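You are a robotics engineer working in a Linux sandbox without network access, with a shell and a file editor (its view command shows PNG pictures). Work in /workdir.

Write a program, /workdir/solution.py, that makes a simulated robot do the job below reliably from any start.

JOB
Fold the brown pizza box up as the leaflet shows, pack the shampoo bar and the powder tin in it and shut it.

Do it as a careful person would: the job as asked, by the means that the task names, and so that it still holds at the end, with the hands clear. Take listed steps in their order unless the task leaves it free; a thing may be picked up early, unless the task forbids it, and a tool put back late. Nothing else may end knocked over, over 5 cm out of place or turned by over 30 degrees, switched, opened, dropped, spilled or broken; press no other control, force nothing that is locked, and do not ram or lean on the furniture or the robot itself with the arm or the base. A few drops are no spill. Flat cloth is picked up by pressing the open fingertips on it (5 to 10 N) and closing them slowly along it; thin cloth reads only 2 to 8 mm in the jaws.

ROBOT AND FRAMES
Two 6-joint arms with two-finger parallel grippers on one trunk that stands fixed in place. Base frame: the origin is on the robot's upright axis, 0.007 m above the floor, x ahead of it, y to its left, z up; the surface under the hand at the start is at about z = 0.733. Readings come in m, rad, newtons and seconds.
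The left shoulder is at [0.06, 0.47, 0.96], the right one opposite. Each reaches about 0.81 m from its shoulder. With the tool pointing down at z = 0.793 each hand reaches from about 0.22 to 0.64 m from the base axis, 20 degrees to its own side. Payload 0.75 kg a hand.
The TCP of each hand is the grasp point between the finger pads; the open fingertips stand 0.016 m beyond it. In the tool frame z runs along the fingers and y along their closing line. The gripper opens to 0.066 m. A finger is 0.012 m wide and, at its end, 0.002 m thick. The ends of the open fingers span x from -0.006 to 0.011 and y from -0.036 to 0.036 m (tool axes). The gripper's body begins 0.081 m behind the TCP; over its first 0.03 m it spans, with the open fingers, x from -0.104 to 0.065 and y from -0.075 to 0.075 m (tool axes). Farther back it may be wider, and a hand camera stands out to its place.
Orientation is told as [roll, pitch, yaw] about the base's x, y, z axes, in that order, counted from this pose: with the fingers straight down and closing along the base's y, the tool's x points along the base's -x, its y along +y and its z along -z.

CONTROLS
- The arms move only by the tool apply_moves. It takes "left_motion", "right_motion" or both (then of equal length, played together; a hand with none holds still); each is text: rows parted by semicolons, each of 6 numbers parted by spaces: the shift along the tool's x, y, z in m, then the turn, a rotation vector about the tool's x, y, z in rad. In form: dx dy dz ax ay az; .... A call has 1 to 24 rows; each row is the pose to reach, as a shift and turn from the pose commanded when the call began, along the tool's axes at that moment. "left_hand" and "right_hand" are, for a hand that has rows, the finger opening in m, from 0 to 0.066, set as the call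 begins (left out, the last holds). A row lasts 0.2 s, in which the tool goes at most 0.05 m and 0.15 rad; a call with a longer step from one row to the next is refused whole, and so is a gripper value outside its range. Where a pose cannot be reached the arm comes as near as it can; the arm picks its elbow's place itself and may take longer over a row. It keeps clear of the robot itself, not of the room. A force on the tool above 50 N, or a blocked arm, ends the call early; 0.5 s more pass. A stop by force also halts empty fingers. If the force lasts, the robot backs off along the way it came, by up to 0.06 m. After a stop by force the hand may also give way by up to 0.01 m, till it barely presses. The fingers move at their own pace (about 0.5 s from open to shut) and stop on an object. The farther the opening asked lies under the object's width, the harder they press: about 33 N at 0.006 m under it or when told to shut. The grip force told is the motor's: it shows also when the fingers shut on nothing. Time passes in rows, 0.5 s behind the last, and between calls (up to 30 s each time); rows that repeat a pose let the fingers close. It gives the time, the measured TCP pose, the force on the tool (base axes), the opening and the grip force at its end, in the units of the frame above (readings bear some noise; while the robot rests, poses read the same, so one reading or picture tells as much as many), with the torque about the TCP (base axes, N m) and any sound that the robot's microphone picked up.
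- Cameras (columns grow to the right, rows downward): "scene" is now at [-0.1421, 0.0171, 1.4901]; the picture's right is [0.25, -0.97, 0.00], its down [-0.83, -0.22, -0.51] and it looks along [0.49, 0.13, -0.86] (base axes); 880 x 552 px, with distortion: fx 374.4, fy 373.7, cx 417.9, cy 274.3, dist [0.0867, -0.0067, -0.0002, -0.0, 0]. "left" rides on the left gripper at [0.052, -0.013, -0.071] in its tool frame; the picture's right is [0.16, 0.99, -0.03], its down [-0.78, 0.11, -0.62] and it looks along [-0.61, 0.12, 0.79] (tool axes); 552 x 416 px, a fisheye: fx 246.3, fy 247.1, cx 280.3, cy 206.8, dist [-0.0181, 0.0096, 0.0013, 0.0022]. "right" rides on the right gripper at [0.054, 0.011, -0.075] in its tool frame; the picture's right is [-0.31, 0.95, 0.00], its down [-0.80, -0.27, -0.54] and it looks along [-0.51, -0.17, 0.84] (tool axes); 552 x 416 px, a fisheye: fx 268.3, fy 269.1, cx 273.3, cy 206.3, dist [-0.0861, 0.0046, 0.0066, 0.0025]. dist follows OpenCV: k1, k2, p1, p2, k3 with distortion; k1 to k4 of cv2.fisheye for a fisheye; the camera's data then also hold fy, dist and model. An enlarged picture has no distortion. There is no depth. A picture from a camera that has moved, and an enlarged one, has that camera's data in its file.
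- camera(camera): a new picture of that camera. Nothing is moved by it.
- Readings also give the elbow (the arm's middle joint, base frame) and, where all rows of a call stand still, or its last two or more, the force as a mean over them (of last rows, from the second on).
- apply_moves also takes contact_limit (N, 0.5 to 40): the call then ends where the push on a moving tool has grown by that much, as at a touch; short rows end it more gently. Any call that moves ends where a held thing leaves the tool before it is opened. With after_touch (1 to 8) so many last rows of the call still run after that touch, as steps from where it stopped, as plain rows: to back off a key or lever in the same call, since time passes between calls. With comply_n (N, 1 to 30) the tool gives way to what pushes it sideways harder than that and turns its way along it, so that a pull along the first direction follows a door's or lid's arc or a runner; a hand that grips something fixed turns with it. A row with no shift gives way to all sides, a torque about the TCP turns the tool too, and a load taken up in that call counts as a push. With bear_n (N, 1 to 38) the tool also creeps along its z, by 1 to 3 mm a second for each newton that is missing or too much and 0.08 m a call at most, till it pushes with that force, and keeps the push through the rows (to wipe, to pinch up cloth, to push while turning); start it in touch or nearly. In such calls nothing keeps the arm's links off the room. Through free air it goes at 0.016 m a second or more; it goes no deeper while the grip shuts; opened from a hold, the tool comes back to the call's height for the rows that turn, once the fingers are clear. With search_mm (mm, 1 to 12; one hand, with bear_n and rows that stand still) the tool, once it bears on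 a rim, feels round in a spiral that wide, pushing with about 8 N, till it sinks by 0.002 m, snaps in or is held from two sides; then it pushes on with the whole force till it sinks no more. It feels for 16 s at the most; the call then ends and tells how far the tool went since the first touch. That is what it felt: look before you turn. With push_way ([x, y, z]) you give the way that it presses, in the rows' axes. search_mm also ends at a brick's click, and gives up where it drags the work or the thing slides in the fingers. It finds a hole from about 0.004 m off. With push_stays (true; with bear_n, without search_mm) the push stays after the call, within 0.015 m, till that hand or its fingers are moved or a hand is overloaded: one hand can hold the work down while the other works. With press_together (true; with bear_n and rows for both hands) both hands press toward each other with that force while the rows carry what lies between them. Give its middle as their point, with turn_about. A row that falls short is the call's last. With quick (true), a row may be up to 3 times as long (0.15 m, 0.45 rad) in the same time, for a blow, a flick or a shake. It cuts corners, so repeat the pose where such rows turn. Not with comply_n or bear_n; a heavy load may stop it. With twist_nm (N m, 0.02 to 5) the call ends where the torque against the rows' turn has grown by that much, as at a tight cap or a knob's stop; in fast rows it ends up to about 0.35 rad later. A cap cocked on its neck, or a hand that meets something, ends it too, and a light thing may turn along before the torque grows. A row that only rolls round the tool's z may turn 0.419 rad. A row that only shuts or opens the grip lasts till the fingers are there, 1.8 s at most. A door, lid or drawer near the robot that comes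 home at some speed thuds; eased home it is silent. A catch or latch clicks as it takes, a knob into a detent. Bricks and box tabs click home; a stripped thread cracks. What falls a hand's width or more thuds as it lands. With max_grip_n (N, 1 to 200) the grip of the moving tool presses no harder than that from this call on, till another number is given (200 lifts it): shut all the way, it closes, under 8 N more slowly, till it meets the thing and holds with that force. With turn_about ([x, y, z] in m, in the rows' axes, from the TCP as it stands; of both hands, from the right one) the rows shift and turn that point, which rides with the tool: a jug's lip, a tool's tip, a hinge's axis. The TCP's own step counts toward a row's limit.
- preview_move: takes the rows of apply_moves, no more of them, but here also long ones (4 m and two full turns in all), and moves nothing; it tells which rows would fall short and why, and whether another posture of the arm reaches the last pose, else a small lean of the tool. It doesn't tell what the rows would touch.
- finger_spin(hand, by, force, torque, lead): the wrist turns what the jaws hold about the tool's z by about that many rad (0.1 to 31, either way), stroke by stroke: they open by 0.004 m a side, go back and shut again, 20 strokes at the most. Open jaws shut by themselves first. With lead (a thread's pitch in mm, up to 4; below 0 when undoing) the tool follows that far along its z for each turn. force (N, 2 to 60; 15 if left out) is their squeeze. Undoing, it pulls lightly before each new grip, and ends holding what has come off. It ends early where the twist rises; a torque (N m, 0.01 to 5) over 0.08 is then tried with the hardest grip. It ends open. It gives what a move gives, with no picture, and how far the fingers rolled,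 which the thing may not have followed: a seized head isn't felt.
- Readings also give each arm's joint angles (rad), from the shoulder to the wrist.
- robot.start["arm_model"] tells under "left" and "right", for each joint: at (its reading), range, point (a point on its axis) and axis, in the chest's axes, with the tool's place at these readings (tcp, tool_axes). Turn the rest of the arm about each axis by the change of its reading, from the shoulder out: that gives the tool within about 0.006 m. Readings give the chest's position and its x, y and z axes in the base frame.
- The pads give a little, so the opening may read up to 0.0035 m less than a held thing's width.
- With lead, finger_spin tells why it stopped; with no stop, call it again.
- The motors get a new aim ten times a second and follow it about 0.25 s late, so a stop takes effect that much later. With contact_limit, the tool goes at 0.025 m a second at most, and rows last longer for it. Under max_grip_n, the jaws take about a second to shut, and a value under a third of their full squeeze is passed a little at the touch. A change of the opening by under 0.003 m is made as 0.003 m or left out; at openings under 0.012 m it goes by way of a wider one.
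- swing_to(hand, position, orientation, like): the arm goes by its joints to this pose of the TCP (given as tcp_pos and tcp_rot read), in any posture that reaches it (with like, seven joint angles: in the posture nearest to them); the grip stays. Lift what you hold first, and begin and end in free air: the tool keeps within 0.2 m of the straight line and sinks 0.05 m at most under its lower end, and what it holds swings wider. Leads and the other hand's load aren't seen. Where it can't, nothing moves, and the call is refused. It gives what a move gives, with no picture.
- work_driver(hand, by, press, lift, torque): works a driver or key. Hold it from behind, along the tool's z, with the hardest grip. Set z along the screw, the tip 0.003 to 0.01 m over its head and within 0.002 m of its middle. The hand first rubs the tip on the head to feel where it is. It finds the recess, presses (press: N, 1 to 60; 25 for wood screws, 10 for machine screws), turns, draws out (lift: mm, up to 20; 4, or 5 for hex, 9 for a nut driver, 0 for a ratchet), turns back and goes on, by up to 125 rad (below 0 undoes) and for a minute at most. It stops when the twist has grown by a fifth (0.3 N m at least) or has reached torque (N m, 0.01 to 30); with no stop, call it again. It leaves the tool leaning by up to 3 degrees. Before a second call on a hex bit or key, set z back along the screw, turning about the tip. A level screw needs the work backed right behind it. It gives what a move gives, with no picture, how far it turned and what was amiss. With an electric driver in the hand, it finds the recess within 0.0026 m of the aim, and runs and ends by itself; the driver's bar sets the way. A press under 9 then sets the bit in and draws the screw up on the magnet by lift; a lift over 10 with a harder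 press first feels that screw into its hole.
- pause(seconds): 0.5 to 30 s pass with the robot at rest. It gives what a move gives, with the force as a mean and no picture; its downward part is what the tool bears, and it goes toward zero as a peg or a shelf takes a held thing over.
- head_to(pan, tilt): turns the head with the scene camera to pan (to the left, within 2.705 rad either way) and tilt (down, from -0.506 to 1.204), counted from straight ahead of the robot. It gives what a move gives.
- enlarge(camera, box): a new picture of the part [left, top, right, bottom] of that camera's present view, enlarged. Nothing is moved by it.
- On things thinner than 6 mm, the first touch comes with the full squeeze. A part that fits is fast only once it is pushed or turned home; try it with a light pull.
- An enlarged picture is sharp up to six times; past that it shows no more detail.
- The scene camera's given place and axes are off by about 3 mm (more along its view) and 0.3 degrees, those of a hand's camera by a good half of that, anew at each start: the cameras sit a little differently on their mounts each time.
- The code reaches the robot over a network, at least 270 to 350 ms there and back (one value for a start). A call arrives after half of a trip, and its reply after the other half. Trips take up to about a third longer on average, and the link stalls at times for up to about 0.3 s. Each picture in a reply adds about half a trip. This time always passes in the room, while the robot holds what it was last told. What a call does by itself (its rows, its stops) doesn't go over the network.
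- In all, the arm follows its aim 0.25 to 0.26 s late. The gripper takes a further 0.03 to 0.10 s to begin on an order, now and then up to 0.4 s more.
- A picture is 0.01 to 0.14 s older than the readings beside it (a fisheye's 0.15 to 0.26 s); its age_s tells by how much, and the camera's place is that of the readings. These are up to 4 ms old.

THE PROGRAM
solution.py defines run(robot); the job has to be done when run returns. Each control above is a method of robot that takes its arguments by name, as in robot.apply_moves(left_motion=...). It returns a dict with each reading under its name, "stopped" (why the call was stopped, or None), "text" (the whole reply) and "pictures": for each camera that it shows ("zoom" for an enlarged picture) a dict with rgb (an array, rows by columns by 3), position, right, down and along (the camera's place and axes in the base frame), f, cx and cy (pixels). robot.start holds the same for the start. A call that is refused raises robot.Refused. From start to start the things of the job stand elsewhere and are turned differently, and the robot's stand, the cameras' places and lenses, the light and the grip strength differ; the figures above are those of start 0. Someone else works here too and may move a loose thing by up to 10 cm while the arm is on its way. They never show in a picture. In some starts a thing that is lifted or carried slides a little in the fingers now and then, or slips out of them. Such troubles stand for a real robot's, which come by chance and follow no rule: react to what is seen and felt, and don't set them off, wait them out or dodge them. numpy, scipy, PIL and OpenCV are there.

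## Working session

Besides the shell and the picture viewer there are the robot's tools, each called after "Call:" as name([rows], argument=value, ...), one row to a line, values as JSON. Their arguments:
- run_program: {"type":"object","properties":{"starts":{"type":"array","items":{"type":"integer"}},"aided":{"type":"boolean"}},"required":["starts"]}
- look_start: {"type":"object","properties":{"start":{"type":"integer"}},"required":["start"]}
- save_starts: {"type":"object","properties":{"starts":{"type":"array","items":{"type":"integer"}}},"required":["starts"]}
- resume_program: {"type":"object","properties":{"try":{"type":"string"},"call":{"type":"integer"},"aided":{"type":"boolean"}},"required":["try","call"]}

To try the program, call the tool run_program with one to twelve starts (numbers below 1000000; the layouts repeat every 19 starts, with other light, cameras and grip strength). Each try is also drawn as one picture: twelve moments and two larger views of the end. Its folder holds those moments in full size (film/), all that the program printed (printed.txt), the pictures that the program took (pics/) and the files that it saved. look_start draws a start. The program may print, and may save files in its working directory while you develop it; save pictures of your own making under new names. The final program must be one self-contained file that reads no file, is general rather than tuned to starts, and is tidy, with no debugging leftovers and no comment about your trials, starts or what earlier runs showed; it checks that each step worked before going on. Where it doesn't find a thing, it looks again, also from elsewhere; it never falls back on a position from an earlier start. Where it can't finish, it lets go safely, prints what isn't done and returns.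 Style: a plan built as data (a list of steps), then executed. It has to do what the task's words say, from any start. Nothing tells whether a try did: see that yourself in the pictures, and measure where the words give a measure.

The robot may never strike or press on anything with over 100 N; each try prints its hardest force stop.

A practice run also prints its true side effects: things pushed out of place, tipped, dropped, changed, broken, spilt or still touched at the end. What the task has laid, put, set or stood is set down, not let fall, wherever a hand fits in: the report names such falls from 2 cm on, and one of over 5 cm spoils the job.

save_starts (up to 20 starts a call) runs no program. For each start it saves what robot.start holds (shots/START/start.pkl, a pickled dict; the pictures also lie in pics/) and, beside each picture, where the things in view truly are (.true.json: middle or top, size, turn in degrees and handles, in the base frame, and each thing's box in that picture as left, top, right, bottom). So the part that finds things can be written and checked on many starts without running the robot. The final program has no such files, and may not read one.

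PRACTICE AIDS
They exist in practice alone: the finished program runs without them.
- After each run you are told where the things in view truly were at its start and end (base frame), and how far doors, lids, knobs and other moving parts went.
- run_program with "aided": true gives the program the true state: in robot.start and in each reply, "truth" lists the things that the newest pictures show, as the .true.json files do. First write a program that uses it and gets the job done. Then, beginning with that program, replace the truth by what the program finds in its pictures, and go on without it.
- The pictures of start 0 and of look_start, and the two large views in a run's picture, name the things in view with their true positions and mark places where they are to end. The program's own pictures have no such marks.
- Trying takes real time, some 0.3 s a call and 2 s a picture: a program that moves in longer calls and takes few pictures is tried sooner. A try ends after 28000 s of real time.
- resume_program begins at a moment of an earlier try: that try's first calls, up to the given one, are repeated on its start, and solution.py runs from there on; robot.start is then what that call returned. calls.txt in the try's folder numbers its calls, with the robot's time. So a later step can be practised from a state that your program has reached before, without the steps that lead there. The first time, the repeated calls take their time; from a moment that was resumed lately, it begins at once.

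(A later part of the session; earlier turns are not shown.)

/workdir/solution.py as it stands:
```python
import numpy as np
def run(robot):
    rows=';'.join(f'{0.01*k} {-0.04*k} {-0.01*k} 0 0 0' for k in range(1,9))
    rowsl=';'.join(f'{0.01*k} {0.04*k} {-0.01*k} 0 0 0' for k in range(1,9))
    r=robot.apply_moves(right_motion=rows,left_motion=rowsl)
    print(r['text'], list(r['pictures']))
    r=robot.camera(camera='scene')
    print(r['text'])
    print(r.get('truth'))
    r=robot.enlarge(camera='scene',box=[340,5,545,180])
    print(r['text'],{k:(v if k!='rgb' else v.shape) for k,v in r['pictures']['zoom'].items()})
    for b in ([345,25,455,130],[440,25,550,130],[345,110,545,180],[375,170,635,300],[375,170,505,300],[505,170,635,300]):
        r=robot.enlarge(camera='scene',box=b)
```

View /workdir/v/a.png

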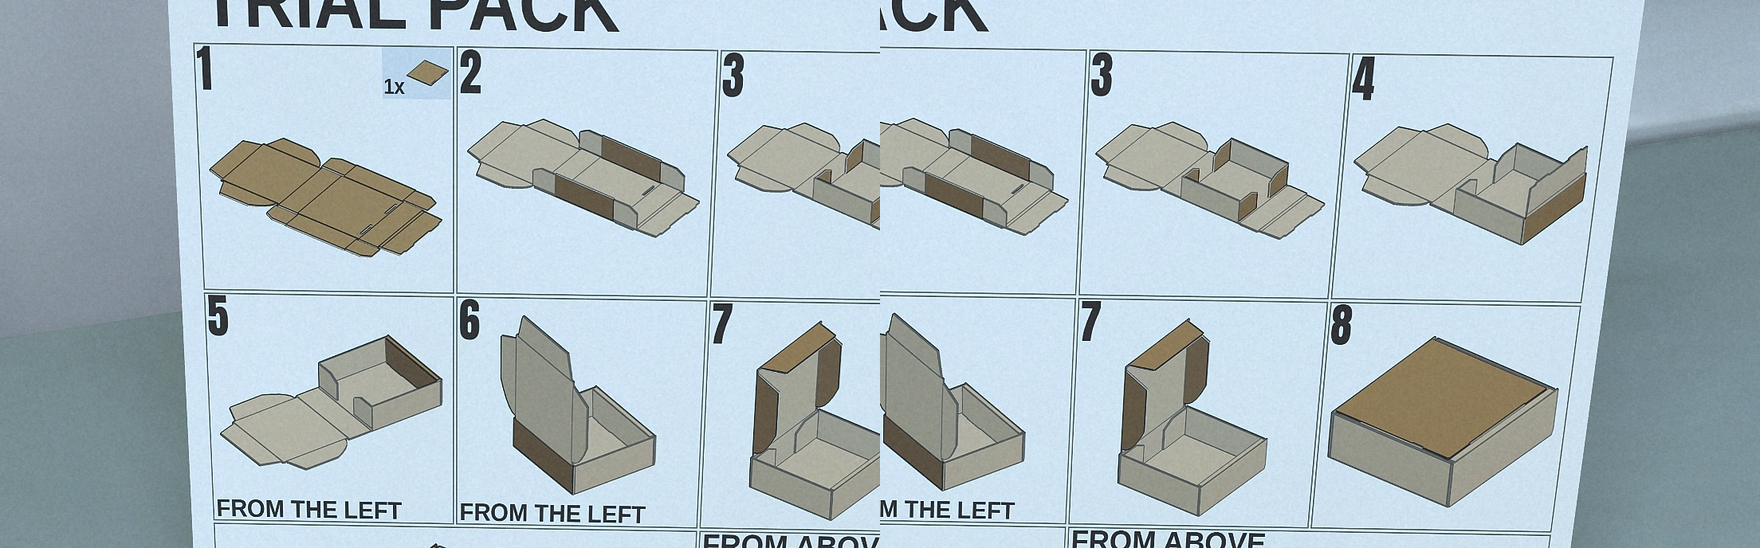

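View /workdir/v/b.png

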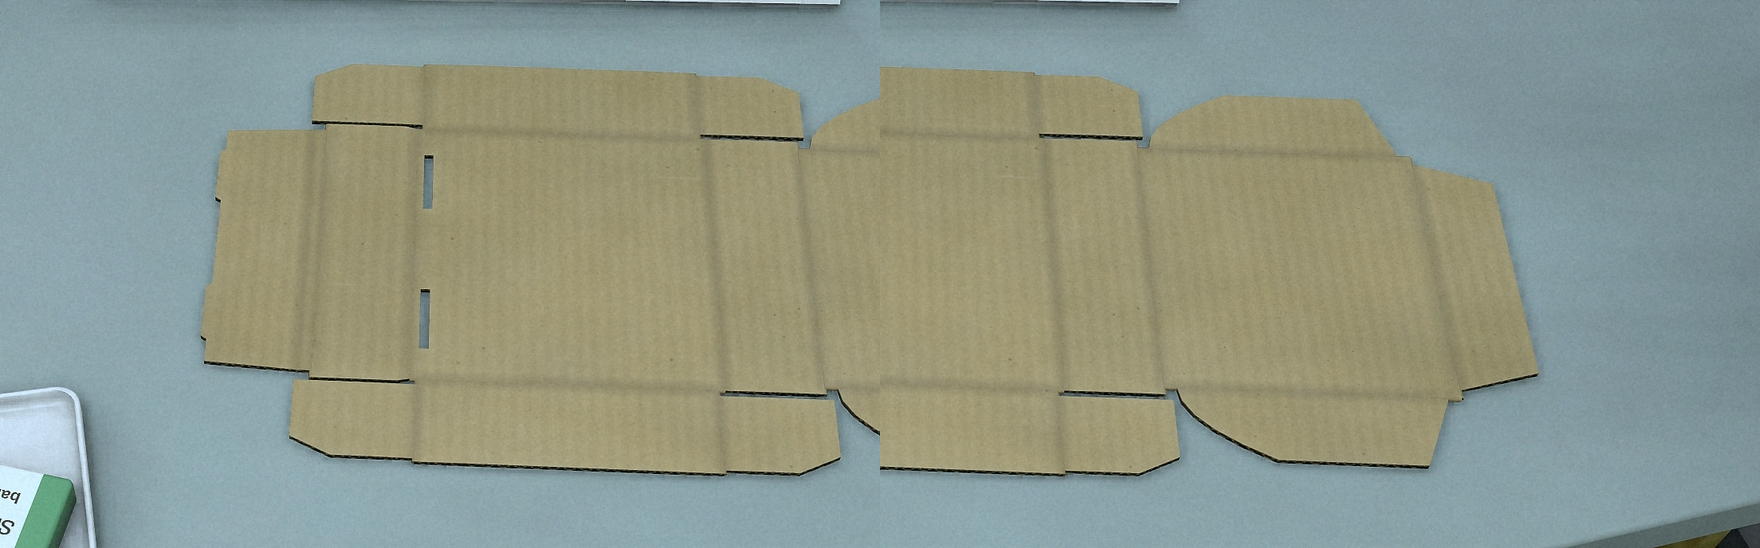

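```bash
cd /workdir && cat > geo.py <<'E'
import json,numpy as np,collections
acc=collections.defaultdict(list)
for i in range(19):
    T={}
    for c in ('scene','left','right'):
        for t in json.load(open(f'shots/{i}/pics/000_{c}.true.json'))['things']: T[t['name']]=t
    b=T['brown pizza box']; c=np.array(b['centre'])
    if 'brown pizza box lid flap' in T: d=np.array(T['brown pizza box lid flap']['centre'])-c
    elif 'brown pizza box lid' in T: d=np.array(T['brown pizza box lid']['centre'])-c
    else: continue
    a=np.arctan2(d[1],d[0])-np.pi/2
    R=np.array([[np.cos(a),-np.sin(a),0],[np.sin(a),np.cos(a),0],[0,0,1]])
    for k,t in T.items():
        if 'pivot' in t:
            acc[k+' c'].append(R.T@(np.array(t['centre'])-c)); acc[k+' p'].append(R.T@(np.array(t['pivot'])-c))
            if 'handles' in t: acc[k+' h'].append(R.T@(np.array(t['handles'][0])-c))
    print(i,[ (k,t['centre'],t.get('size'),t.get('yaw')) for k,t in T.items() if 'pizza' not in k and k not in('shampoo bar','powder tin','checked towel')])
for k in sorted(acc): print(k[16:],len(acc[k]),(np.mean(acc[k],0)*1000).round(1),(np.std(acc[k],0)*1000).round(1))
E
python geo.py
cat > rect.py <<'E'
import json,numpy as np,cv2
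p='runs/002_start6/pics/'
a=np.radians(177.9);c=np.array([0.471,-0.109,0.7418])
R=np.array([[np.cos(a),-np.sin(a),0],[np.sin(a),np.cos(a),0],[0,0,1]])
s=3
Y,X=np.meshgrid(np.arange(-200*s,330*s)/s/1000,np.arange(-150*s,150*s)/s/1000)
P=np.stack([X,Y,0*X],-1)@R.T+c
out=None
for n in ('008','009'):
    m=json.load(open(p+n+'_zoom.json'));im=cv2.imread(p+n+'_zoom.png')
    D=P-m['position'];z=D@m['along']
    u=(D@m['right'])/z*m['f']+m['cx'];v=(D@m['down'])/z*m['f']+m['cy']
    o=cv2.remap(im,u.astype('f'),v.astype('f'),cv2.INTER_CUBIC)
    if out is None: out=o
    else: out[:,280*s:]=o[:,280*s:]
for y in range(-200,330,20):
    cv2.line(out,((y+200)*s,0),((y+200)*s,8),(0,0,255));cv2.putText(out,str(y),((y+200)*s-12,22),0,.4,(0,0,255))
for x in range(-140,150,20):
    cv2.line(out,(0,(x+150)*s),(8,(x+150)*s),(0,0,255));cv2.putText(out,str(x),(10,(x+150)*s+4),0,.4,(0,0,255))
cv2.imwrite('v/a.png',out)
E
python rect.py
```

```text
0 [('goods tray', [0.517, 0.164, 0.739], [0.118, 0.183, 0.012], 79.0)]
1 [('leaflet', [0.646, -0.35, 0.879], [0.42, 0.193, 0.265], -111.0)]
2 []
3 [('leaflet', [0.622, -0.367, 0.866], [0.42, 0.193, 0.265], -82.0)]
4 [('goods tray', [0.444, 0.186, 0.751], [0.118, 0.192, 0.011], 0.0)]
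5 []
6 [('goods tray', [0.312, 0.216, 0.745], [0.108, 0.193, 0.013], 10.0), ('laundry tub', [0.526, 0.444, 0.783], [0.19, 0.308, 0.088], -75.0)]
7 [('goods tray', [0.464, 0.139, 0.742], [0.11, 0.203, 0.012], -92.0)]
8 [('goods tray', [0.376, 0.123, 0.747], [0.11, 0.181, 0.012], 89.0)]
9 [('goods tray', [0.402, 0.263, 0.749], [0.109, 0.181, 0.013], -69.0)]
10 [('goods tray', [0.414, 0.156, 0.753], [0.12, 0.19, 0.013], -82.0)]
11 [('goods tray', [0.375, 0.136, 0.754], [0.122, 0.193, 0.011], -56.0)]
12 [('goods tray', [0.41, 0.085, 0.742], [0.111, 0.204, 0.012], 104.0)]
14 [('goods tray', [0.406, 0.175, 0.754], [0.122, 0.202, 0.012], -96.0)]
15 [('goods tray', [0.425, 0.244, 0.737], [0.122, 0.2, 0.011], 74.0)]
back wall c 15 [ -0.  100.7   0. ] [0.4 0.4 0. ]
back wall p 15 [-0.2 76.6  0. ] [0.3 0.5 0. ]
front wall c 15 [-1.000e-01 -1.009e+02  0.000e+00] [0.4 0.4 0. ]
front wall p 15 [  0.  -76.7   0. ] [0.5 0.3 0. ]
inner wall c 14 [  -0.3 -155.1    0. ] [0.4 0.3 0. ]
inner wall h 14 [  -0.3 -170.6    0. ] [0.6 0.4 0. ]
inner wall p 14 [-1.000e-01 -1.314e+02  0.000e+00] [0.5 0.3 0. ]
left back ear c 12 [-105.5  100.3    0. ] [0.5 0.4 0. ]
left back ear h 12 [-95.8 120.7   0. ] [0.5 0.3 0. ]
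left back ear p 12 [-106.3   73.4    0. ] [0.3 0.4 0. ]
left front ear c 10 [-105.5 -102.4    0. ] [0.5 0.4 0. ]
left front ear h 10 [ -95.9 -125.2    0. ] [0.7 0.5 0. ]
left front ear p 10 [-106.2  -73.     0. ] [0.5 0.4 0. ]
left lid wing c 3 [-95.3 199.4   0. ] [0.1 0.3 0. ]
left lid wing h 3 [-108.8  210.5    0. ] [0.1 0.6 0. ]
left lid wing p 3 [-76.8 196.8   0. ] [0.2 0.3 0. ]
left side c 13 [-105.8    0.     0. ] [0.4 0.4 0. ]
left side p 13 [-81.5   0.1   0. ] [0.3 0.5 0. ]
lid c 15 [ -0.  196.2   0. ] [0.1 0.3 0. ]
lid flap c 2 [  0.  287.2   0. ] [0.  0.4 0. ]
lid flap h 2 [-1.000e-01  2.993e+02  0.000e+00] [0.1 0.3 0. ]
lid flap p 2 [ -0.3 267.7   0. ] [0.5 0.1 0. ]
lid p 15 [1.000e-01 1.245e+02 0.000e+00] [0.3 0.3 0. ]
right back ear c 15 [105.4 100.2   0. ] [0.3 0.4 0. ]
right back ear h 15 [101.2 120.7   0. ] [0.3 0.4 0. ]
right back ear p 15 [106.2  73.1   0. ] [0.3 0.4 0. ]
right front ear c 13 [ 105.6 -102.4    0. ] [0.4 0.4 0. ]
right front ear h 13 [ 101.2 -125.2    0. ] [0.6 0.3 0. ]
right front ear p 13 [106.1 -73.4   0. ] [0.4 0.4 0. ]
right lid wing c 9 [ 95.2 199.4   0. ] [0.5 0.4 0. ]
right lid wing h 9 [109.1 210.4   0. ] [0.5 0.2 0. ]
right lid wing p 9 [ 76.9 196.6   0. ] [0.4 0.3 0. ]
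right side c 15 [105.5  -0.2   0. ] [0.5 0.4 0. ]
right side p 15 [81.4 -0.   0. ] [0.3 0.4 0. ]
wall top c 14 [  -0.2 -128.1    0. ] [0.5 0.4 0. ]
wall top p 14 [  -0.2 -124.6    0. ] [0.5 0.4 0. ]
```

View /workdir/v/a.png

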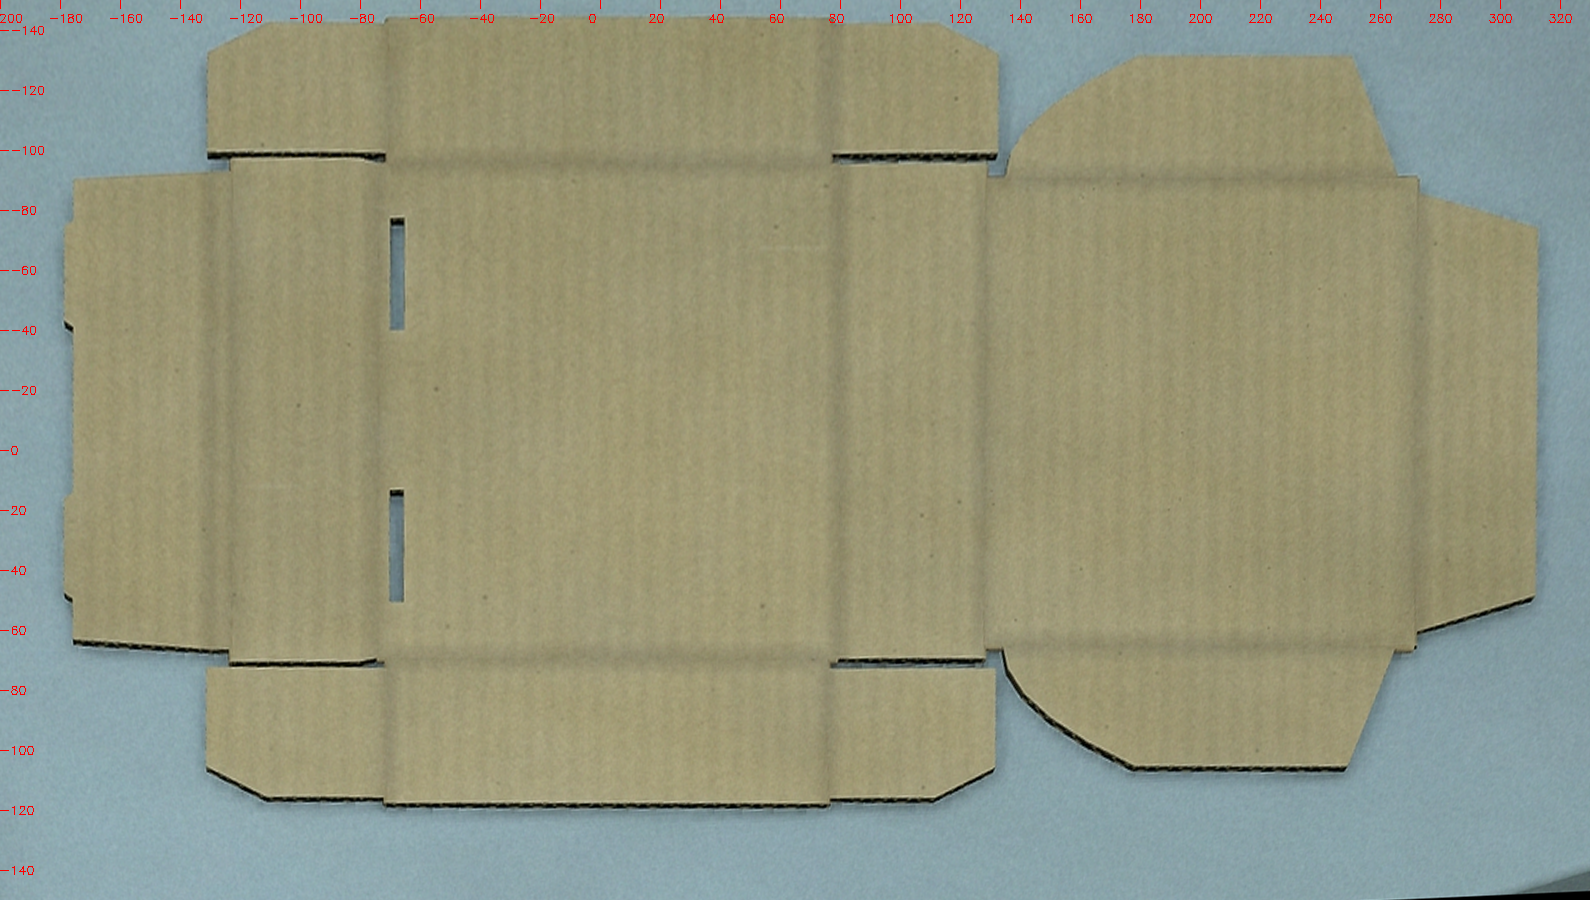

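```bash
cd /workdir && mkdir -p dev && cat > dev/lib0.py <<'E'
import numpy as np, cv2, pickle
from scipy.spatial.transform import Rotation as Rot, Slerp
np.set_printoptions(precision=4,suppress=True,linewidth=200)
R0=np.diag([-1.,1,-1])
def rv(v): return Rot.from_rotvec(np.asarray(v,float)).as_matrix()
def rlog(R): return Rot.from_matrix(R).as_rotvec()
def Rx(d): return rv([np.radians(d),0,0])
def Ry(d): return rv([0,np.radians(d),0])
def Rz(d): return rv([0,0,np.radians(d)])
def unit(v): v=np.asarray(v,float); return v/np.linalg.norm(v)
def frame(z,y):
    z=unit(z); y=unit(np.asarray(y,float)-z*np.dot(y,z)); return np.stack([np.cross(y,z),y,z],1)
H=('left','right')
class Bot:
    def __init__(s,robot):
        s.r=robot; s.last=robot.start; s.cmd={h:s.pose(h) for h in H}; s.T={}; s.note(robot.start)
    def note(s,r):
        for t in r.get('truth') or []: s.T[t['name'].replace('brown pizza ','').replace('box ','')]=t
    def pose(s,h): return np.array(s.last[h+'_tcp_pos']),Rot.from_euler('xyz',s.last[h+'_tcp_rot']).as_matrix()@R0
    def force(s,h): return np.array(s.last[h+'_contact_force'])
    def send(s,paths,grip={},**kw):
        n=max(len(p) for p in paths.values())
        paths={h:list(p)+[p[-1]]*(n-len(p)) for h,p in paths.items()}
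        for k in range(0,n,24):
            a=dict(kw)
            for h,p in paths.items():
                p0,Q=s.cmd[h]
                a[h+'_motion']=';'.join(' '.join('%.5f'%x for x in np.r_[Q.T@(q-p0),rlog(Q.T@R)]) for q,R in p[k:k+24])
                if h in grip and grip[h] is not None: a[h+'_hand']=grip[h]
            s.last=s.r.apply_moves(**a); s.note(s.last)
            for h,p in paths.items(): s.cmd[h]=p[k:k+24][-1]
            if s.last['stopped']:
                print('STOP',s.last['stopped'])
                for h in paths: s.cmd[h]=s.pose(h)
                return False
        return True
    def line(s,a,b,step=0.04,turn=0.14):
        w=rlog(a[1].T@b[1]); n=int(max(1,np.ceil(np.linalg.norm(b[0]-a[0])/step),np.ceil(np.linalg.norm(w)/turn)))
        return [(a[0]+(b[0]-a[0])*k/n,a[1]@rv(w*k/n)) for k in range(1,n+1)]
    def go(s,h,p=None,R=None,grip=None,step=0.04,turn=0.14,**kw):
        p=s.cmd[h][0] if p is None else np.array(p,float); R=s.cmd[h][1] if R is None else R
        return s.send({h:s.line(s.cmd[h],(p,R),step,turn)},{h:grip},**kw)
    def show(s,h,tag=''):
        p,R=s.pose(h); print(tag,h,'t',s.last['time_s'],'pos',p,'err mm',((p-s.cmd[h][0])*1000).round(1),'deg',np.degrees(rlog(R@s.cmd[h][1].T)).round(1),'F',s.force(h),'w',s.last[h+'_gripper_width'])
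    def cam(s,c):
        r=s.r.camera(camera=c); s.note(r); return r['pictures'][c]
    def zoom(s,pic,P,half=73,c='scene'):
        u,v=project(pic,np.array(P)[None])[0]; hh,w=pic['rgb'].shape[:2]; hv=half*hh/w
        u=np.clip(u,half,w-half);v=np.clip(v,hv,hh-hv)
        r=s.r.enlarge(camera=c,box=[int(u-half),int(v-hv),int(u+half),int(v+hv)]); s.note(r); return r['pictures']['zoom']
def project(m,P):
    D=P-m['position']; z=D@np.array(m['along']); x=D@np.array(m['right']); y=D@np.array(m['down'])
    if m.get('model')=='fisheye':
        r=np.hypot(x,y); t=np.arctan2(r,z); k=m['dist']; q=t*(1+k[0]*t**2+k[1]*t**4+k[2]*t**6+k[3]*t**8)/np.maximum(r,1e-9); x,y=x*q,y*q
    else:
        x,y=x/z,y/z
        if 'dist' in m:
            k=m['dist']; r=x*x+y*y; q=1+k[0]*r+k[1]*r*r+k[4]*r**3
            x,y=x*q+2*k[2]*x*y+k[3]*(r+2*x*x),y*q+k[2]*(r+2*y*y)+2*k[3]*x*y
    return np.stack([m['f']*x+m['cx'],m.get('fy',m['f'])*y+m['cy']],-1)
E
cat > dev/e1.py <<'E'
def run(robot):
    b=Bot(robot); sc=robot.start['pictures']['scene']
    print(robot.preview_move(right_motion='0.01 0 0 0 0 0; 0.02 0 0 0 0 0'))
    print(robot.preview_move(right_motion='0.01 0 0 0 0 0; -0.9 0 0 0 0 0'))
    b.go('left',[0.3,0.45,1.05]); b.show('left')
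    p=np.array([0.30,-0.1,1.0]); v=unit(p-sc['position'])
    z=np.array([0,1.,0]); z=unit(z-v*(z@v))
    for R,gs in ((frame(z,np.cross(z,-v)),(0.066,0.0)),(frame(z,-v),(0.0,)),):
        b.go('right',p,R); b.show('right')
        print(b.last['text'])
        for g in gs:
            b.go('right',grip=g); b.show('right')
            b.zoom(sc,p-0.04*z); b.zoom(sc,p-0.1*z,180); b.cam('right')
    b.go('right',[0.36,0.08,0.85],R0);b.show('right')
    b.go('right',[0.47,-0.1,0.82],R0);b.show('right')
    b.go('right',[0.47,-0.1,0.79],R0);b.show('right')
    for k in range(20):
        b.go('right',[0.47,-0.1,0.78-0.002*k],R0);b.show('right')
    b.cam('right')
    for k in range(19,-1,-2):
        b.go('right',[0.47,-0.1,0.78-0.002*k],R0);b.show('right')
    b.go('right',[0.47,-0.1,0.73],R0,contact_limit=5);b.show('right'); print(b.last['text'])
    b.go('right');b.show('right')
    b.go('right');b.show('right')
    b.go('right',[0.47,-0.1,0.82],R0);b.show('right')
E
cat dev/lib0.py dev/e1.py > solution.py
cat > mont.py <<'E'
import sys,glob
from PIL import Image,ImageDraw
# mont.py out cols width files...
out,cols,w=sys.argv[1],int(sys.argv[2]),int(sys.argv[3]); fs=sys.argv[4:]
ims=[Image.open(f).convert('RGB') for f in fs]; ims=[i.resize((w,int(i.height*w/i.width)),Image.LANCZOS) for i in ims]
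h=max(i.height for i in ims); W=Image.new('RGB',(cols*w,h*((len(ims)+cols-1)//cols)))
for k,i in enumerate(ims):
    ImageDraw.Draw(i).text((3,3),fs[k].split('/')[-1][:-4],fill=(255,255,0)); W.paste(i,(k%cols*w,k//cols*h))
W.save(out)
E
```

```text
(no output)
```

Call:
run_program(starts=[6], aided=true)

```text
start 6: the program ran to its end; ended at 63 s after 55 calls; force stops 0; side effects: none; picture: runs/003_start6/film.png
truly, at the start (base frame, m): brown pizza box middle [0.471, -0.109, 0.74], turned 178.0 degrees; shampoo bar middle [0.306, 0.166, 0.753], turned 76.0 degrees; brown pizza box inside top [0.471, -0.111, 0.742], turned 178.0 degrees; powder tin middle [0.29, 0.252, 0.753], turned -161.0 degrees; goods tray middle [0.312, 0.216, 0.745], turned 10.0 degrees; brown pizza box right side middle [0.366, -0.105, 0.74], turned to -0.0 degrees (shut 90.0, open 0.0); brown pizza box inner wall middle [0.477, 0.046, 0.74], turned to 0.0 degrees (shut 90.0, open 0.0); brown pizza box right back ear middle [0.362, -0.205, 0.74], turned to 0.0 degrees (shut 90.0, open 0.0); laundry tub middle [0.526, 0.444, 0.783], turned -75.0 degrees; brown pizza box right front ear middle [0.37, -0.003, 0.74], turned to -0.0 degrees (shut 90.0, open 0.0); brown pizza box wall top middle [0.476, 0.019, 0.74], turned to -0.0 degrees (shut 90.0, open 0.0); checked towel middle [0.545, 0.469, 0.767], its own corners [[0.47, 0.434, 0.744], [0.537, 0.375, 0.759], [0.641, 0.568, 0.809], [0.504, 0.409, 0.788]], 18% lying open; brown pizza box back wall middle [0.468, -0.21, 0.74], turned to -0.0 degrees (shut 90.0, open 0.0); brown pizza box front wall middle [0.475, -0.009, 0.74], turned to -0.0 degrees (shut 90.0, open 0.0); brown pizza box right lid wing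 middle [0.369, -0.305, 0.74], turned to 0.0 degrees (shut 90.0, open 0.0); brown pizza box lid middle [0.464, -0.305, 0.74], turned to 0.0 degrees (shut 90.0, open 0.0)
truly, at the end (base frame, m): brown pizza box middle [0.472, -0.108, 0.741], turned 178.0 degrees; shampoo bar middle [0.306, 0.166, 0.753], turned 76.0 degrees; brown pizza box inside top [0.472, -0.109, 0.742], turned 178.0 degrees; powder tin middle [0.29, 0.252, 0.753], turned -161.0 degrees; brown pizza box front wall middle [0.476, -0.007, 0.741], turned to 0.0 degrees (shut 90.0, open 0.0); brown pizza box right side middle [0.367, -0.104, 0.741], turned to 0.0 degrees (shut 90.0, open 0.0); brown pizza box back wall middle [0.469, -0.208, 0.741], turned to -0.0 degrees (shut 90.0, open 0.0); brown pizza box left side middle [0.578, -0.112, 0.741], turned to 0.0 degrees (shut 90.0, open 0.0); brown pizza box wall top middle [0.477, 0.02, 0.741], turned to -0.0 degrees (shut 90.0, open 0.0); brown pizza box right front ear middle [0.37, -0.002, 0.741], turned to 0.0 degrees (shut 90.0, open 0.0); brown pizza box right back ear middle [0.363, -0.204, 0.741], turned to 0.0 degrees (shut 90.0, open 0.0); brown pizza box left front ear middle [0.581, -0.009, 0.741], turned to 0.0 degrees (shut 90.0, open 0.0); brown pizza box left back ear middle [0.574, -0.212, 0.741], turned to 0.0 degrees (shut 90.0, open 0.0); brown pizza box inner wall middle [0.478, 0.047, 0.741], turned to -0.0 degrees (shut 90.0, open 0.0); brown pizza box lid middle [0.465, -0.304, 0.74], turned to 0.0 degrees (shut 90.0, open 0.0); brown pizza box right lid wing middle [0.37, -0.304, 0.741], turned to 0.0 degrees (shut 90.0, open 0.0)
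truly, parts that move: brown pizza box right side turns from 90 (shut) to 0 (open) degrees: -0 at the start, -0 to -0 on the way, 0 at the end; brown pizza box inner wall turns from 90 (shut) to 0 (open) degrees: 0 at the start, 0 to 0 on the way, -0 at the end; brown pizza box right back ear turns from 90 (shut) to 0 (open) degrees: 0 at the start, 0 to 0 on the way, 0 at the end; brown pizza box right front ear turns from 90 (shut) to 0 (open) degrees: -0 at the start, -0 to -0 on the way, 0 at the end; brown pizza box wall top turns from 90 (shut) to 0 (open) degrees: -0 at the start, -0 to -0 on the way, -0 at the end; brown pizza box back wall turns from 90 (shut) to 0 (open) degrees: -0 at the start, -0 to -0 on the way, -0 at the end; brown pizza box front wall turns from 90 (shut) to 0 (open) degrees: -0 at the start, -0 to -0 on the way, 0 at the end; brown pizza box right lid wing turns from 90 (shut) to 0 (open) degrees: 0 at the start, 0 to 0 on the way, 0 at the end
0
 right t 50.0 pos [ 0.4801 -0.0973  0.7588] err mm [10.1  2.7  8.8] deg [ 5.8 -2.6  1.3] F [ 2.7  1.6 10.9] w 0.0
 right t 51.1 pos [ 0.4801 -0.0973  0.7589] err mm [10.1  2.7  4.9] deg [ 5.8 -2.6  1.3] F [4.6 3.3 5.2] w 0.0
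 right t 52.2 pos [ 0.4797 -0.0976  0.7589] err mm [9.7 2.4 0.9] deg [ 5.7 -2.6  1.3] F [8.7 7.3 2.1] w 0.0
 right t 53.2 pos [ 0.4784 -0.0983  0.759 ] err mm [ 8.4  1.7 -3. ] deg [ 5.5 -2.3  1.3] F [ 8.7  6.1 -0.5] w 0.0
 right t 54.3 pos [ 0.4762 -0.1002  0.759 ] err mm [ 6.2 -0.2 -7. ] deg [ 5.1 -1.8  1.3] F [ 8.9  7.4 -1.4] w 0.0
 right t 55.4 pos [ 0.4745 -0.1017  0.7589] err mm [  4.5  -1.7 -11.1] deg [ 4.8 -1.4  1.4] F [ 9.3  8.  -3.3] w 0.0
 right t 56.4 pos [ 0.4736 -0.1023  0.7612] err mm [  3.6  -2.3 -12.8] deg [ 4.6 -1.1  1.4] F [ 7.7  6.6 -5. ] w 0.0
 right t 57.5 pos [ 0.4733 -0.1025  0.766 ] err mm [  3.3  -2.5 -12. ] deg [ 4.7 -1.3  1.4] F [ 8.7  7.8 -3.4] w 0.0
STOP stopped in row 1 (right hand): the force on the tool changed by as much as was asked; the commanded pose now lies on the row's line, as far along as the tool got
 right t 59.4 pos [ 0.4744 -0.1018  0.7622] err mm [0. 0. 0.] deg [0. 0. 0.] F [ 0.  -0.1 -1.6] w 0.0
time_s: 59.4
left_tcp_pos: [0.3012, 0.448, 1.049]
left_tcp_rot: [0.0, 0.016, -0.004]
left_contact_force: [-2.5, 0.4, -0.6]
left_moment: [-0.03, -0.05, 0.04]
left_gripper_width: 0.066
left_gripper_force: 0.1
left_joint angles: [0.089, -0.374, 0.0, 1.984, 0.002, 1.546, 0.084]
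left_elbow: [0.0059, 0.4751, 1.261]
right_tcp_pos: [0.4744, -0.1018, 0.7622]
right_tcp_rot: [0.086, -0.028, 0.023]
right_contact_force: [0.0, -0.1, -1.6]
right_moment: [0.0, -0.08, 0.0]
right_gripper_width: 0.0
right_gripper_force: 25.2
right_joint angles: [0.709, 0.904, 0.0, 1.143, 0.058, 1.019, 0.656]
right_elbow: [0.267, -0.2918, 1.0989]
right joints allow a turn about the tool's z of: [2.269, -3.665]
chest position: [0.0, 0.0001, 0.9601]
chest axes: [[1.0, 0.0, 0.0], [0.0, 1.0, 0.0], [0.0, 0.0, 1.0]]
head pan, tilt: [0.009, 0.991]
stopped in row 1 (right hand): the force on the tool changed by as much as was asked; the commanded pose now lies on the row's line, as far along as the tool got
 right t 60.5 pos [ 0.4741 -0.1026  0.7621] err mm [-0.3 -0.8 -0.1] deg [-0.3 -0.   0.1] F [ 0.6 -1.2 -1.7] w 0.0
 right t 61.6 pos [ 0.4741 -0.1026  0.7621] err mm [-0.3 -0.8 -0.1] deg [-0.3 -0.   0.1] F [-0.2  0.2 -1. ] w 0.0
 right t 62.8 pos [ 0.4659 -0.1024  0.8103] err mm [-4.1 -2.4 -9.7] deg [-0.8  0.7  0.4] F [ 0.  0. -4.] w 0.0
```

```bash
cd /workdir && grep -v -E '^(left_|right_|time_s|chest|head|right joints|left joints)' runs/003_start6/printed.txt | cut -c1-600; python mont.py v/a.png 3 600 runs/003_start6/pics/0[0-9][0-9]_zoom.png runs/003_start6/pics/0[0-9][1-9]_right.png; ls runs/003_start6/pics/*.png
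```

```text
{'stopped': None, 'text': 'every row is in reach', 'every row is in reach': '', 'truth': [{'name': 'brown pizza box', 'centre': [0.471, -0.109, 0.74], 'size': [0.163, 0.153, 0.003], 'yaw': 178.0, 'tilt': 0, 'foot_top_z': [0.739, 0.742]}, {'name': 'shampoo bar', 'centre': [0.306, 0.166, 0.753], 'size': [0.072, 0.048, 0.019], 'yaw': 76.0, 'tilt': 0, 'foot_top_z': [0.743, 0.762]}, {'name': 'brown pizza box inside', 'top': [0.471, -0.111, 0.742], 'size': [0.136, 0.116], 'yaw': 178.0}, {'name': 'powder tin', 'centre': [0.29, 0.252, 0.753], 'size': [0.053, 0.053, 0.019], 'yaw': -161.0, 'tilt': 0, 'f
{'stopped': None, 'text': 'right hand would fall short: row 2 (row 2: the arm is stretched; short by 0.772 m and 0.0 rad; no clear posture reaches the last pose from here)', 'right hand would fall short': 'row 2 (row 2: the arm is stretched; short by 0.772 m and 0.0 rad; no clear posture reaches the last pose from here)', 'truth': [{'name': 'brown pizza box', 'centre': [0.471, -0.109, 0.74], 'size': [0.163, 0.153, 0.003], 'yaw': 178.0, 'tilt': 0, 'foot_top_z': [0.739, 0.742]}, {'name': 'shampoo bar', 'centre': [0.306, 0.166, 0.753], 'size': [0.072, 0.048, 0.019], 'yaw': 76.0, 'tilt': 0, 'foot_
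 left t 2.9 pos [0.3017 0.4478 1.0489] err mm [ 1.7 -2.2 -1.1] deg [-0.7 -0.3  0.1] F [ 5.3 -1.6  2.4] w 0.066
 right t 6.3 pos [ 0.3028 -0.1004  1.0056] err mm [ 2.8 -0.4  5.6] deg [ 0.1 -0.7  0.1] F [ 1.6 -0.6  3.9] w 0.066
 right t 7.4 pos [ 0.3033 -0.1007  1.0056] err mm [ 3.3 -0.7  5.6] deg [ 0.3 -0.3 -0.2] F [ 1.4 -0.5  3.2] w 0.066
 right t 10.7 pos [ 0.3019 -0.1     1.0053] err mm [1.9 0.  5.3] deg [ 0.2 -0.5 -0.1] F [-0.1  0.5  2.8] w 0.0
 right t 15.6 pos [ 0.3016 -0.1     1.0042] err mm [1.6 0.  4.2] deg [ 0.4  0.  -0.3] F [-0.1  0.9  2.1] w 0.0
 right t 16.7 pos [ 0.3014 -0.1     1.0043] err mm [1.4 0.  4.3] deg [ 0.4 -0.1 -0.2] F [-0.4  0.5  3.9] w 0.0
 right t 21.6 pos [0.3581 0.0671 0.8598] err mm [ -1.9 -12.9   9.8] deg [ 4.7 -2.1  1.9] F [-4.7 -9.6  0.4] w 0.0
 right t 23.8 pos [ 0.4725 -0.106   0.8082] err mm [  2.5  -6.  -11.8] deg [ 4.4 -1.3  1.3] F [ 9.8  8.2 -3.5] w 0.0
 right t 24.9 pos [ 0.4772 -0.1017  0.7952] err mm [ 7.2 -1.7  5.2] deg [ 5.4 -2.5  1.3] F [0.1 0.8 2.1] w 0.0
 right t 25.9 pos [ 0.4774 -0.1014  0.7838] err mm [ 7.4 -1.4  3.8] deg [ 5.4 -2.5  1.2] F [-0.4 -1.7  2.1] w 0.0
 right t 27.0 pos [ 0.477  -0.1015  0.7814] err mm [ 7.  -1.5  3.4] deg [ 5.3 -2.2  1.2] F [-2.8 -1.5  2.9] w 0.0
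 right t 28.1 pos [ 0.4775 -0.1015  0.7799] err mm [ 7.5 -1.5  3.9] deg [ 5.5 -2.4  1.2] F [-0.5 -1.5  2.3] w 0.0
 right t 29.1 pos [ 0.4774 -0.1014  0.7783] err mm [ 7.4 -1.4  4.3] deg [ 5.5 -2.4  1.2] F [-1.1 -1.3  2.5] w 0.0
 right t 30.2 pos [ 0.4764 -0.101   0.775 ] err mm [ 6.4 -1.   3. ] deg [ 5.3 -2.2  1.3] F [-1.8 -2.5  2.2] w 0.0
 right t 31.3 pos [ 0.4766 -0.1008  0.7739] err mm [ 6.6 -0.8  3.9] deg [ 5.3 -2.2  1.3] F [-2.2 -0.8  1.6] w 0.0
 right t 32.4 pos [ 0.4767 -0.1009  0.7718] err mm [ 6.7 -0.9  3.8] deg [ 5.3 -2.2  1.3] F [-1.7 -1.   2.3] w 0.0
 right t 33.4 pos [ 0.4767 -0.1006  0.7697] err mm [ 6.7 -0.6  3.7] deg [ 5.3 -2.2  1.3] F [-0.6 -1.8  2. ] w 0.0
 right t 34.5 pos [ 0.4768 -0.1008  0.7672] err mm [ 6.8 -0.8  3.2] deg [ 5.3 -2.2  1.3] F [-2.5 -2.7  3.2] w 0.0
 right t 35.6 pos [ 0.4762 -0.1012  0.7637] err mm [ 6.2 -1.2  1.7] deg [ 5.2 -2.1  1.3] F [-3.1 -3.3  2.9] w 0.0
 right t 36.6 pos [ 0.4759 -0.1013  0.762 ] err mm [ 5.9 -1.3  2. ] deg [ 5.1 -2.   1.3] F [-4.7 -3.6  2.4] w 0.0
 right t 37.7 pos [ 0.4756 -0.1014  0.7596] err mm [ 5.6 -1.4  1.6] deg [ 5.1 -2.   1.3] F [-5.7 -5.4  1.3] w 0.0
 right t 38.8 pos [ 0.4754 -0.1014  0.7588] err mm [ 5.4 -1.4  2.8] deg [ 5.1 -2.   1.3] F [-6.  -5.8  4.2] w 0.0
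 right t 39.8 pos [ 0.4755 -0.1012  0.7588] err mm [ 5.5 -1.2  4.8] deg [ 5.1 -2.1  1.3] F [-6.9 -6.9  6.1] w 0.0
 right t 40.9 pos [ 0.4768 -0.1003  0.7587] err mm [ 6.8 -0.3  6.7] deg [ 5.4 -2.2  1.3] F [-8.8 -7.8  7.7] w 0.0
 right t 42.0 pos [ 0.477  -0.1001  0.7587] err mm [ 7.  -0.1  8.7] deg [ 5.4 -2.2  1.3] F [-9.5 -7.4 10.1] w 0.0
 right t 43.1 pos [ 0.4774 -0.0993  0.759 ] err mm [ 7.4  0.7 11. ] deg [ 5.4 -2.2  1.3] F [-9.  -8.6 12.6] w 0.0
 right t 44.1 pos [ 0.4779 -0.0988  0.7589] err mm [ 7.9  1.2 12.9] deg [ 5.5 -2.3  1.3] F [-9.9 -9.7 15.3] w 0.0
 right t 45.2 pos [ 0.4797 -0.0977  0.7588] err mm [ 9.7  2.3 14.8] deg [ 5.8 -2.5  1.3] F [-10.3  -9.3  16.3] w 0.0
 right t 46.3 pos [ 0.48   -0.0974  0.7587] err mm [10.   2.6 16.7] deg [ 5.7 -2.6  1.3] F [-6.8 -7.9 17.4] w 0.0
 right t 47.9 pos [ 0.4801 -0.0973  0.7588] err mm [10.1  2.7 16.8] deg [ 5.8 -2.6  1.3] F [-8.1 -7.  16.2] w 0.0
 right t 49.0 pos [ 0.4801 -0.0973  0.7588] err mm [10.1  2.7 12.8] deg [ 5.8 -2.6  1.3] F [-6.9 -7.  15.3] w 0.0
 right t 50.0 pos [ 0.4801 -0.0973  0.7588] err mm [10.1  2.7  8.8] deg [ 5.8 -2.6  1.3] F [ 2.7  1.6 10.9] w 0.0
 right t 51.1 pos [ 0.4801 -0.0973  0.7589] err mm [10.1  2.7  4.9] deg [ 5.8 -2.6  1.3] F [4.6 3.3 5.2] w 0.0
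 right t 52.2 pos [ 0.4797 -0.0976  0.7589] err mm [9.7 2.4 0.9] deg [ 5.7 -2.6  1.3] F [8.7 7.3 2.1] w 0.0
 right t 53.2 pos [ 0.4784 -0.0983  0.759 ] err mm [ 8.4  1.7 -3. ] deg [ 5.5 -2.3  1.3] F [ 8.7  6.1 -0.5] w 0.0
 right t 54.3 pos [ 0.4762 -0.1002  0.759 ] err mm [ 6.2 -0.2 -7. ] deg [ 5.1 -1.8  1.3] F [ 8.9  7.4 -1.4] w 0.0
 right t 55.4 pos [ 0.4745 -0.1017  0.7589] err mm [  4.5  -1.7 -11.1] deg [ 4.8 -1.4  1.4] F [ 9.3  8.  -3.3] w 0.0
 right t 56.4 pos [ 0.4736 -0.1023  0.7612] err mm [  3.6  -2.3 -12.8] deg [ 4.6 -1.1  1.4] F [ 7.7  6.6 -5. ] w 0.0
 right t 57.5 pos [ 0.4733 -0.1025  0.766 ] err mm [  3.3  -2.5 -12. ] deg [ 4.7 -1.3  1.4] F [ 8.7  7.8 -3.4] w 0.0
STOP stopped in row 1 (right hand): the force on the tool changed by as much as was asked; the commanded pose now lies on the row's line, as far along as the tool got
 right t 59.4 pos [ 0.4744 -0.1018  0.7622] err mm [0. 0. 0.] deg [0. 0. 0.] F [ 0.  -0.1 -1.6] w 0.0
stopped in row 1 (right hand): the force on the tool changed by as much as was asked; the commanded pose now lies on the row's line, as far along as the tool got
 right t 60.5 pos [ 0.4741 -0.1026  0.7621] err mm [-0.3 -0.8 -0.1] deg [-0.3 -0.   0.1] F [ 0.6 -1.2 -1.7] w 0.0
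 right t 61.6 pos [ 0.4741 -0.1026  0.7621] err mm [-0.3 -0.8 -0.1] deg [-0.3 -0.   0.1] F [-0.2  0.2 -1. ] w 0.0
 right t 62.8 pos [ 0.4659 -0.1024  0.8103] err mm [-4.1 -2.4 -9.7] deg [-0.8  0.7  0.4] F [ 0.  0. -4.] w 0.0
runs/003_start6/pics/000_left.png
runs/003_start6/pics/000_right.png
runs/003_start6/pics/000_scene.png
runs/003_start6/pics/007_zoom.png
runs/003_start6/pics/008_zoom.png
runs/003_start6/pics/009_right.png
runs/003_start6/pics/011_zoom.png
runs/003_start6/pics/012_zoom.png
runs/003_start6/pics/014_right.png
runs/003_start6/pics/018_zoom.png
runs/003_start6/pics/019_zoom.png
runs/003_start6/pics/020_right.png
runs/003_start6/pics/049_right.png
```

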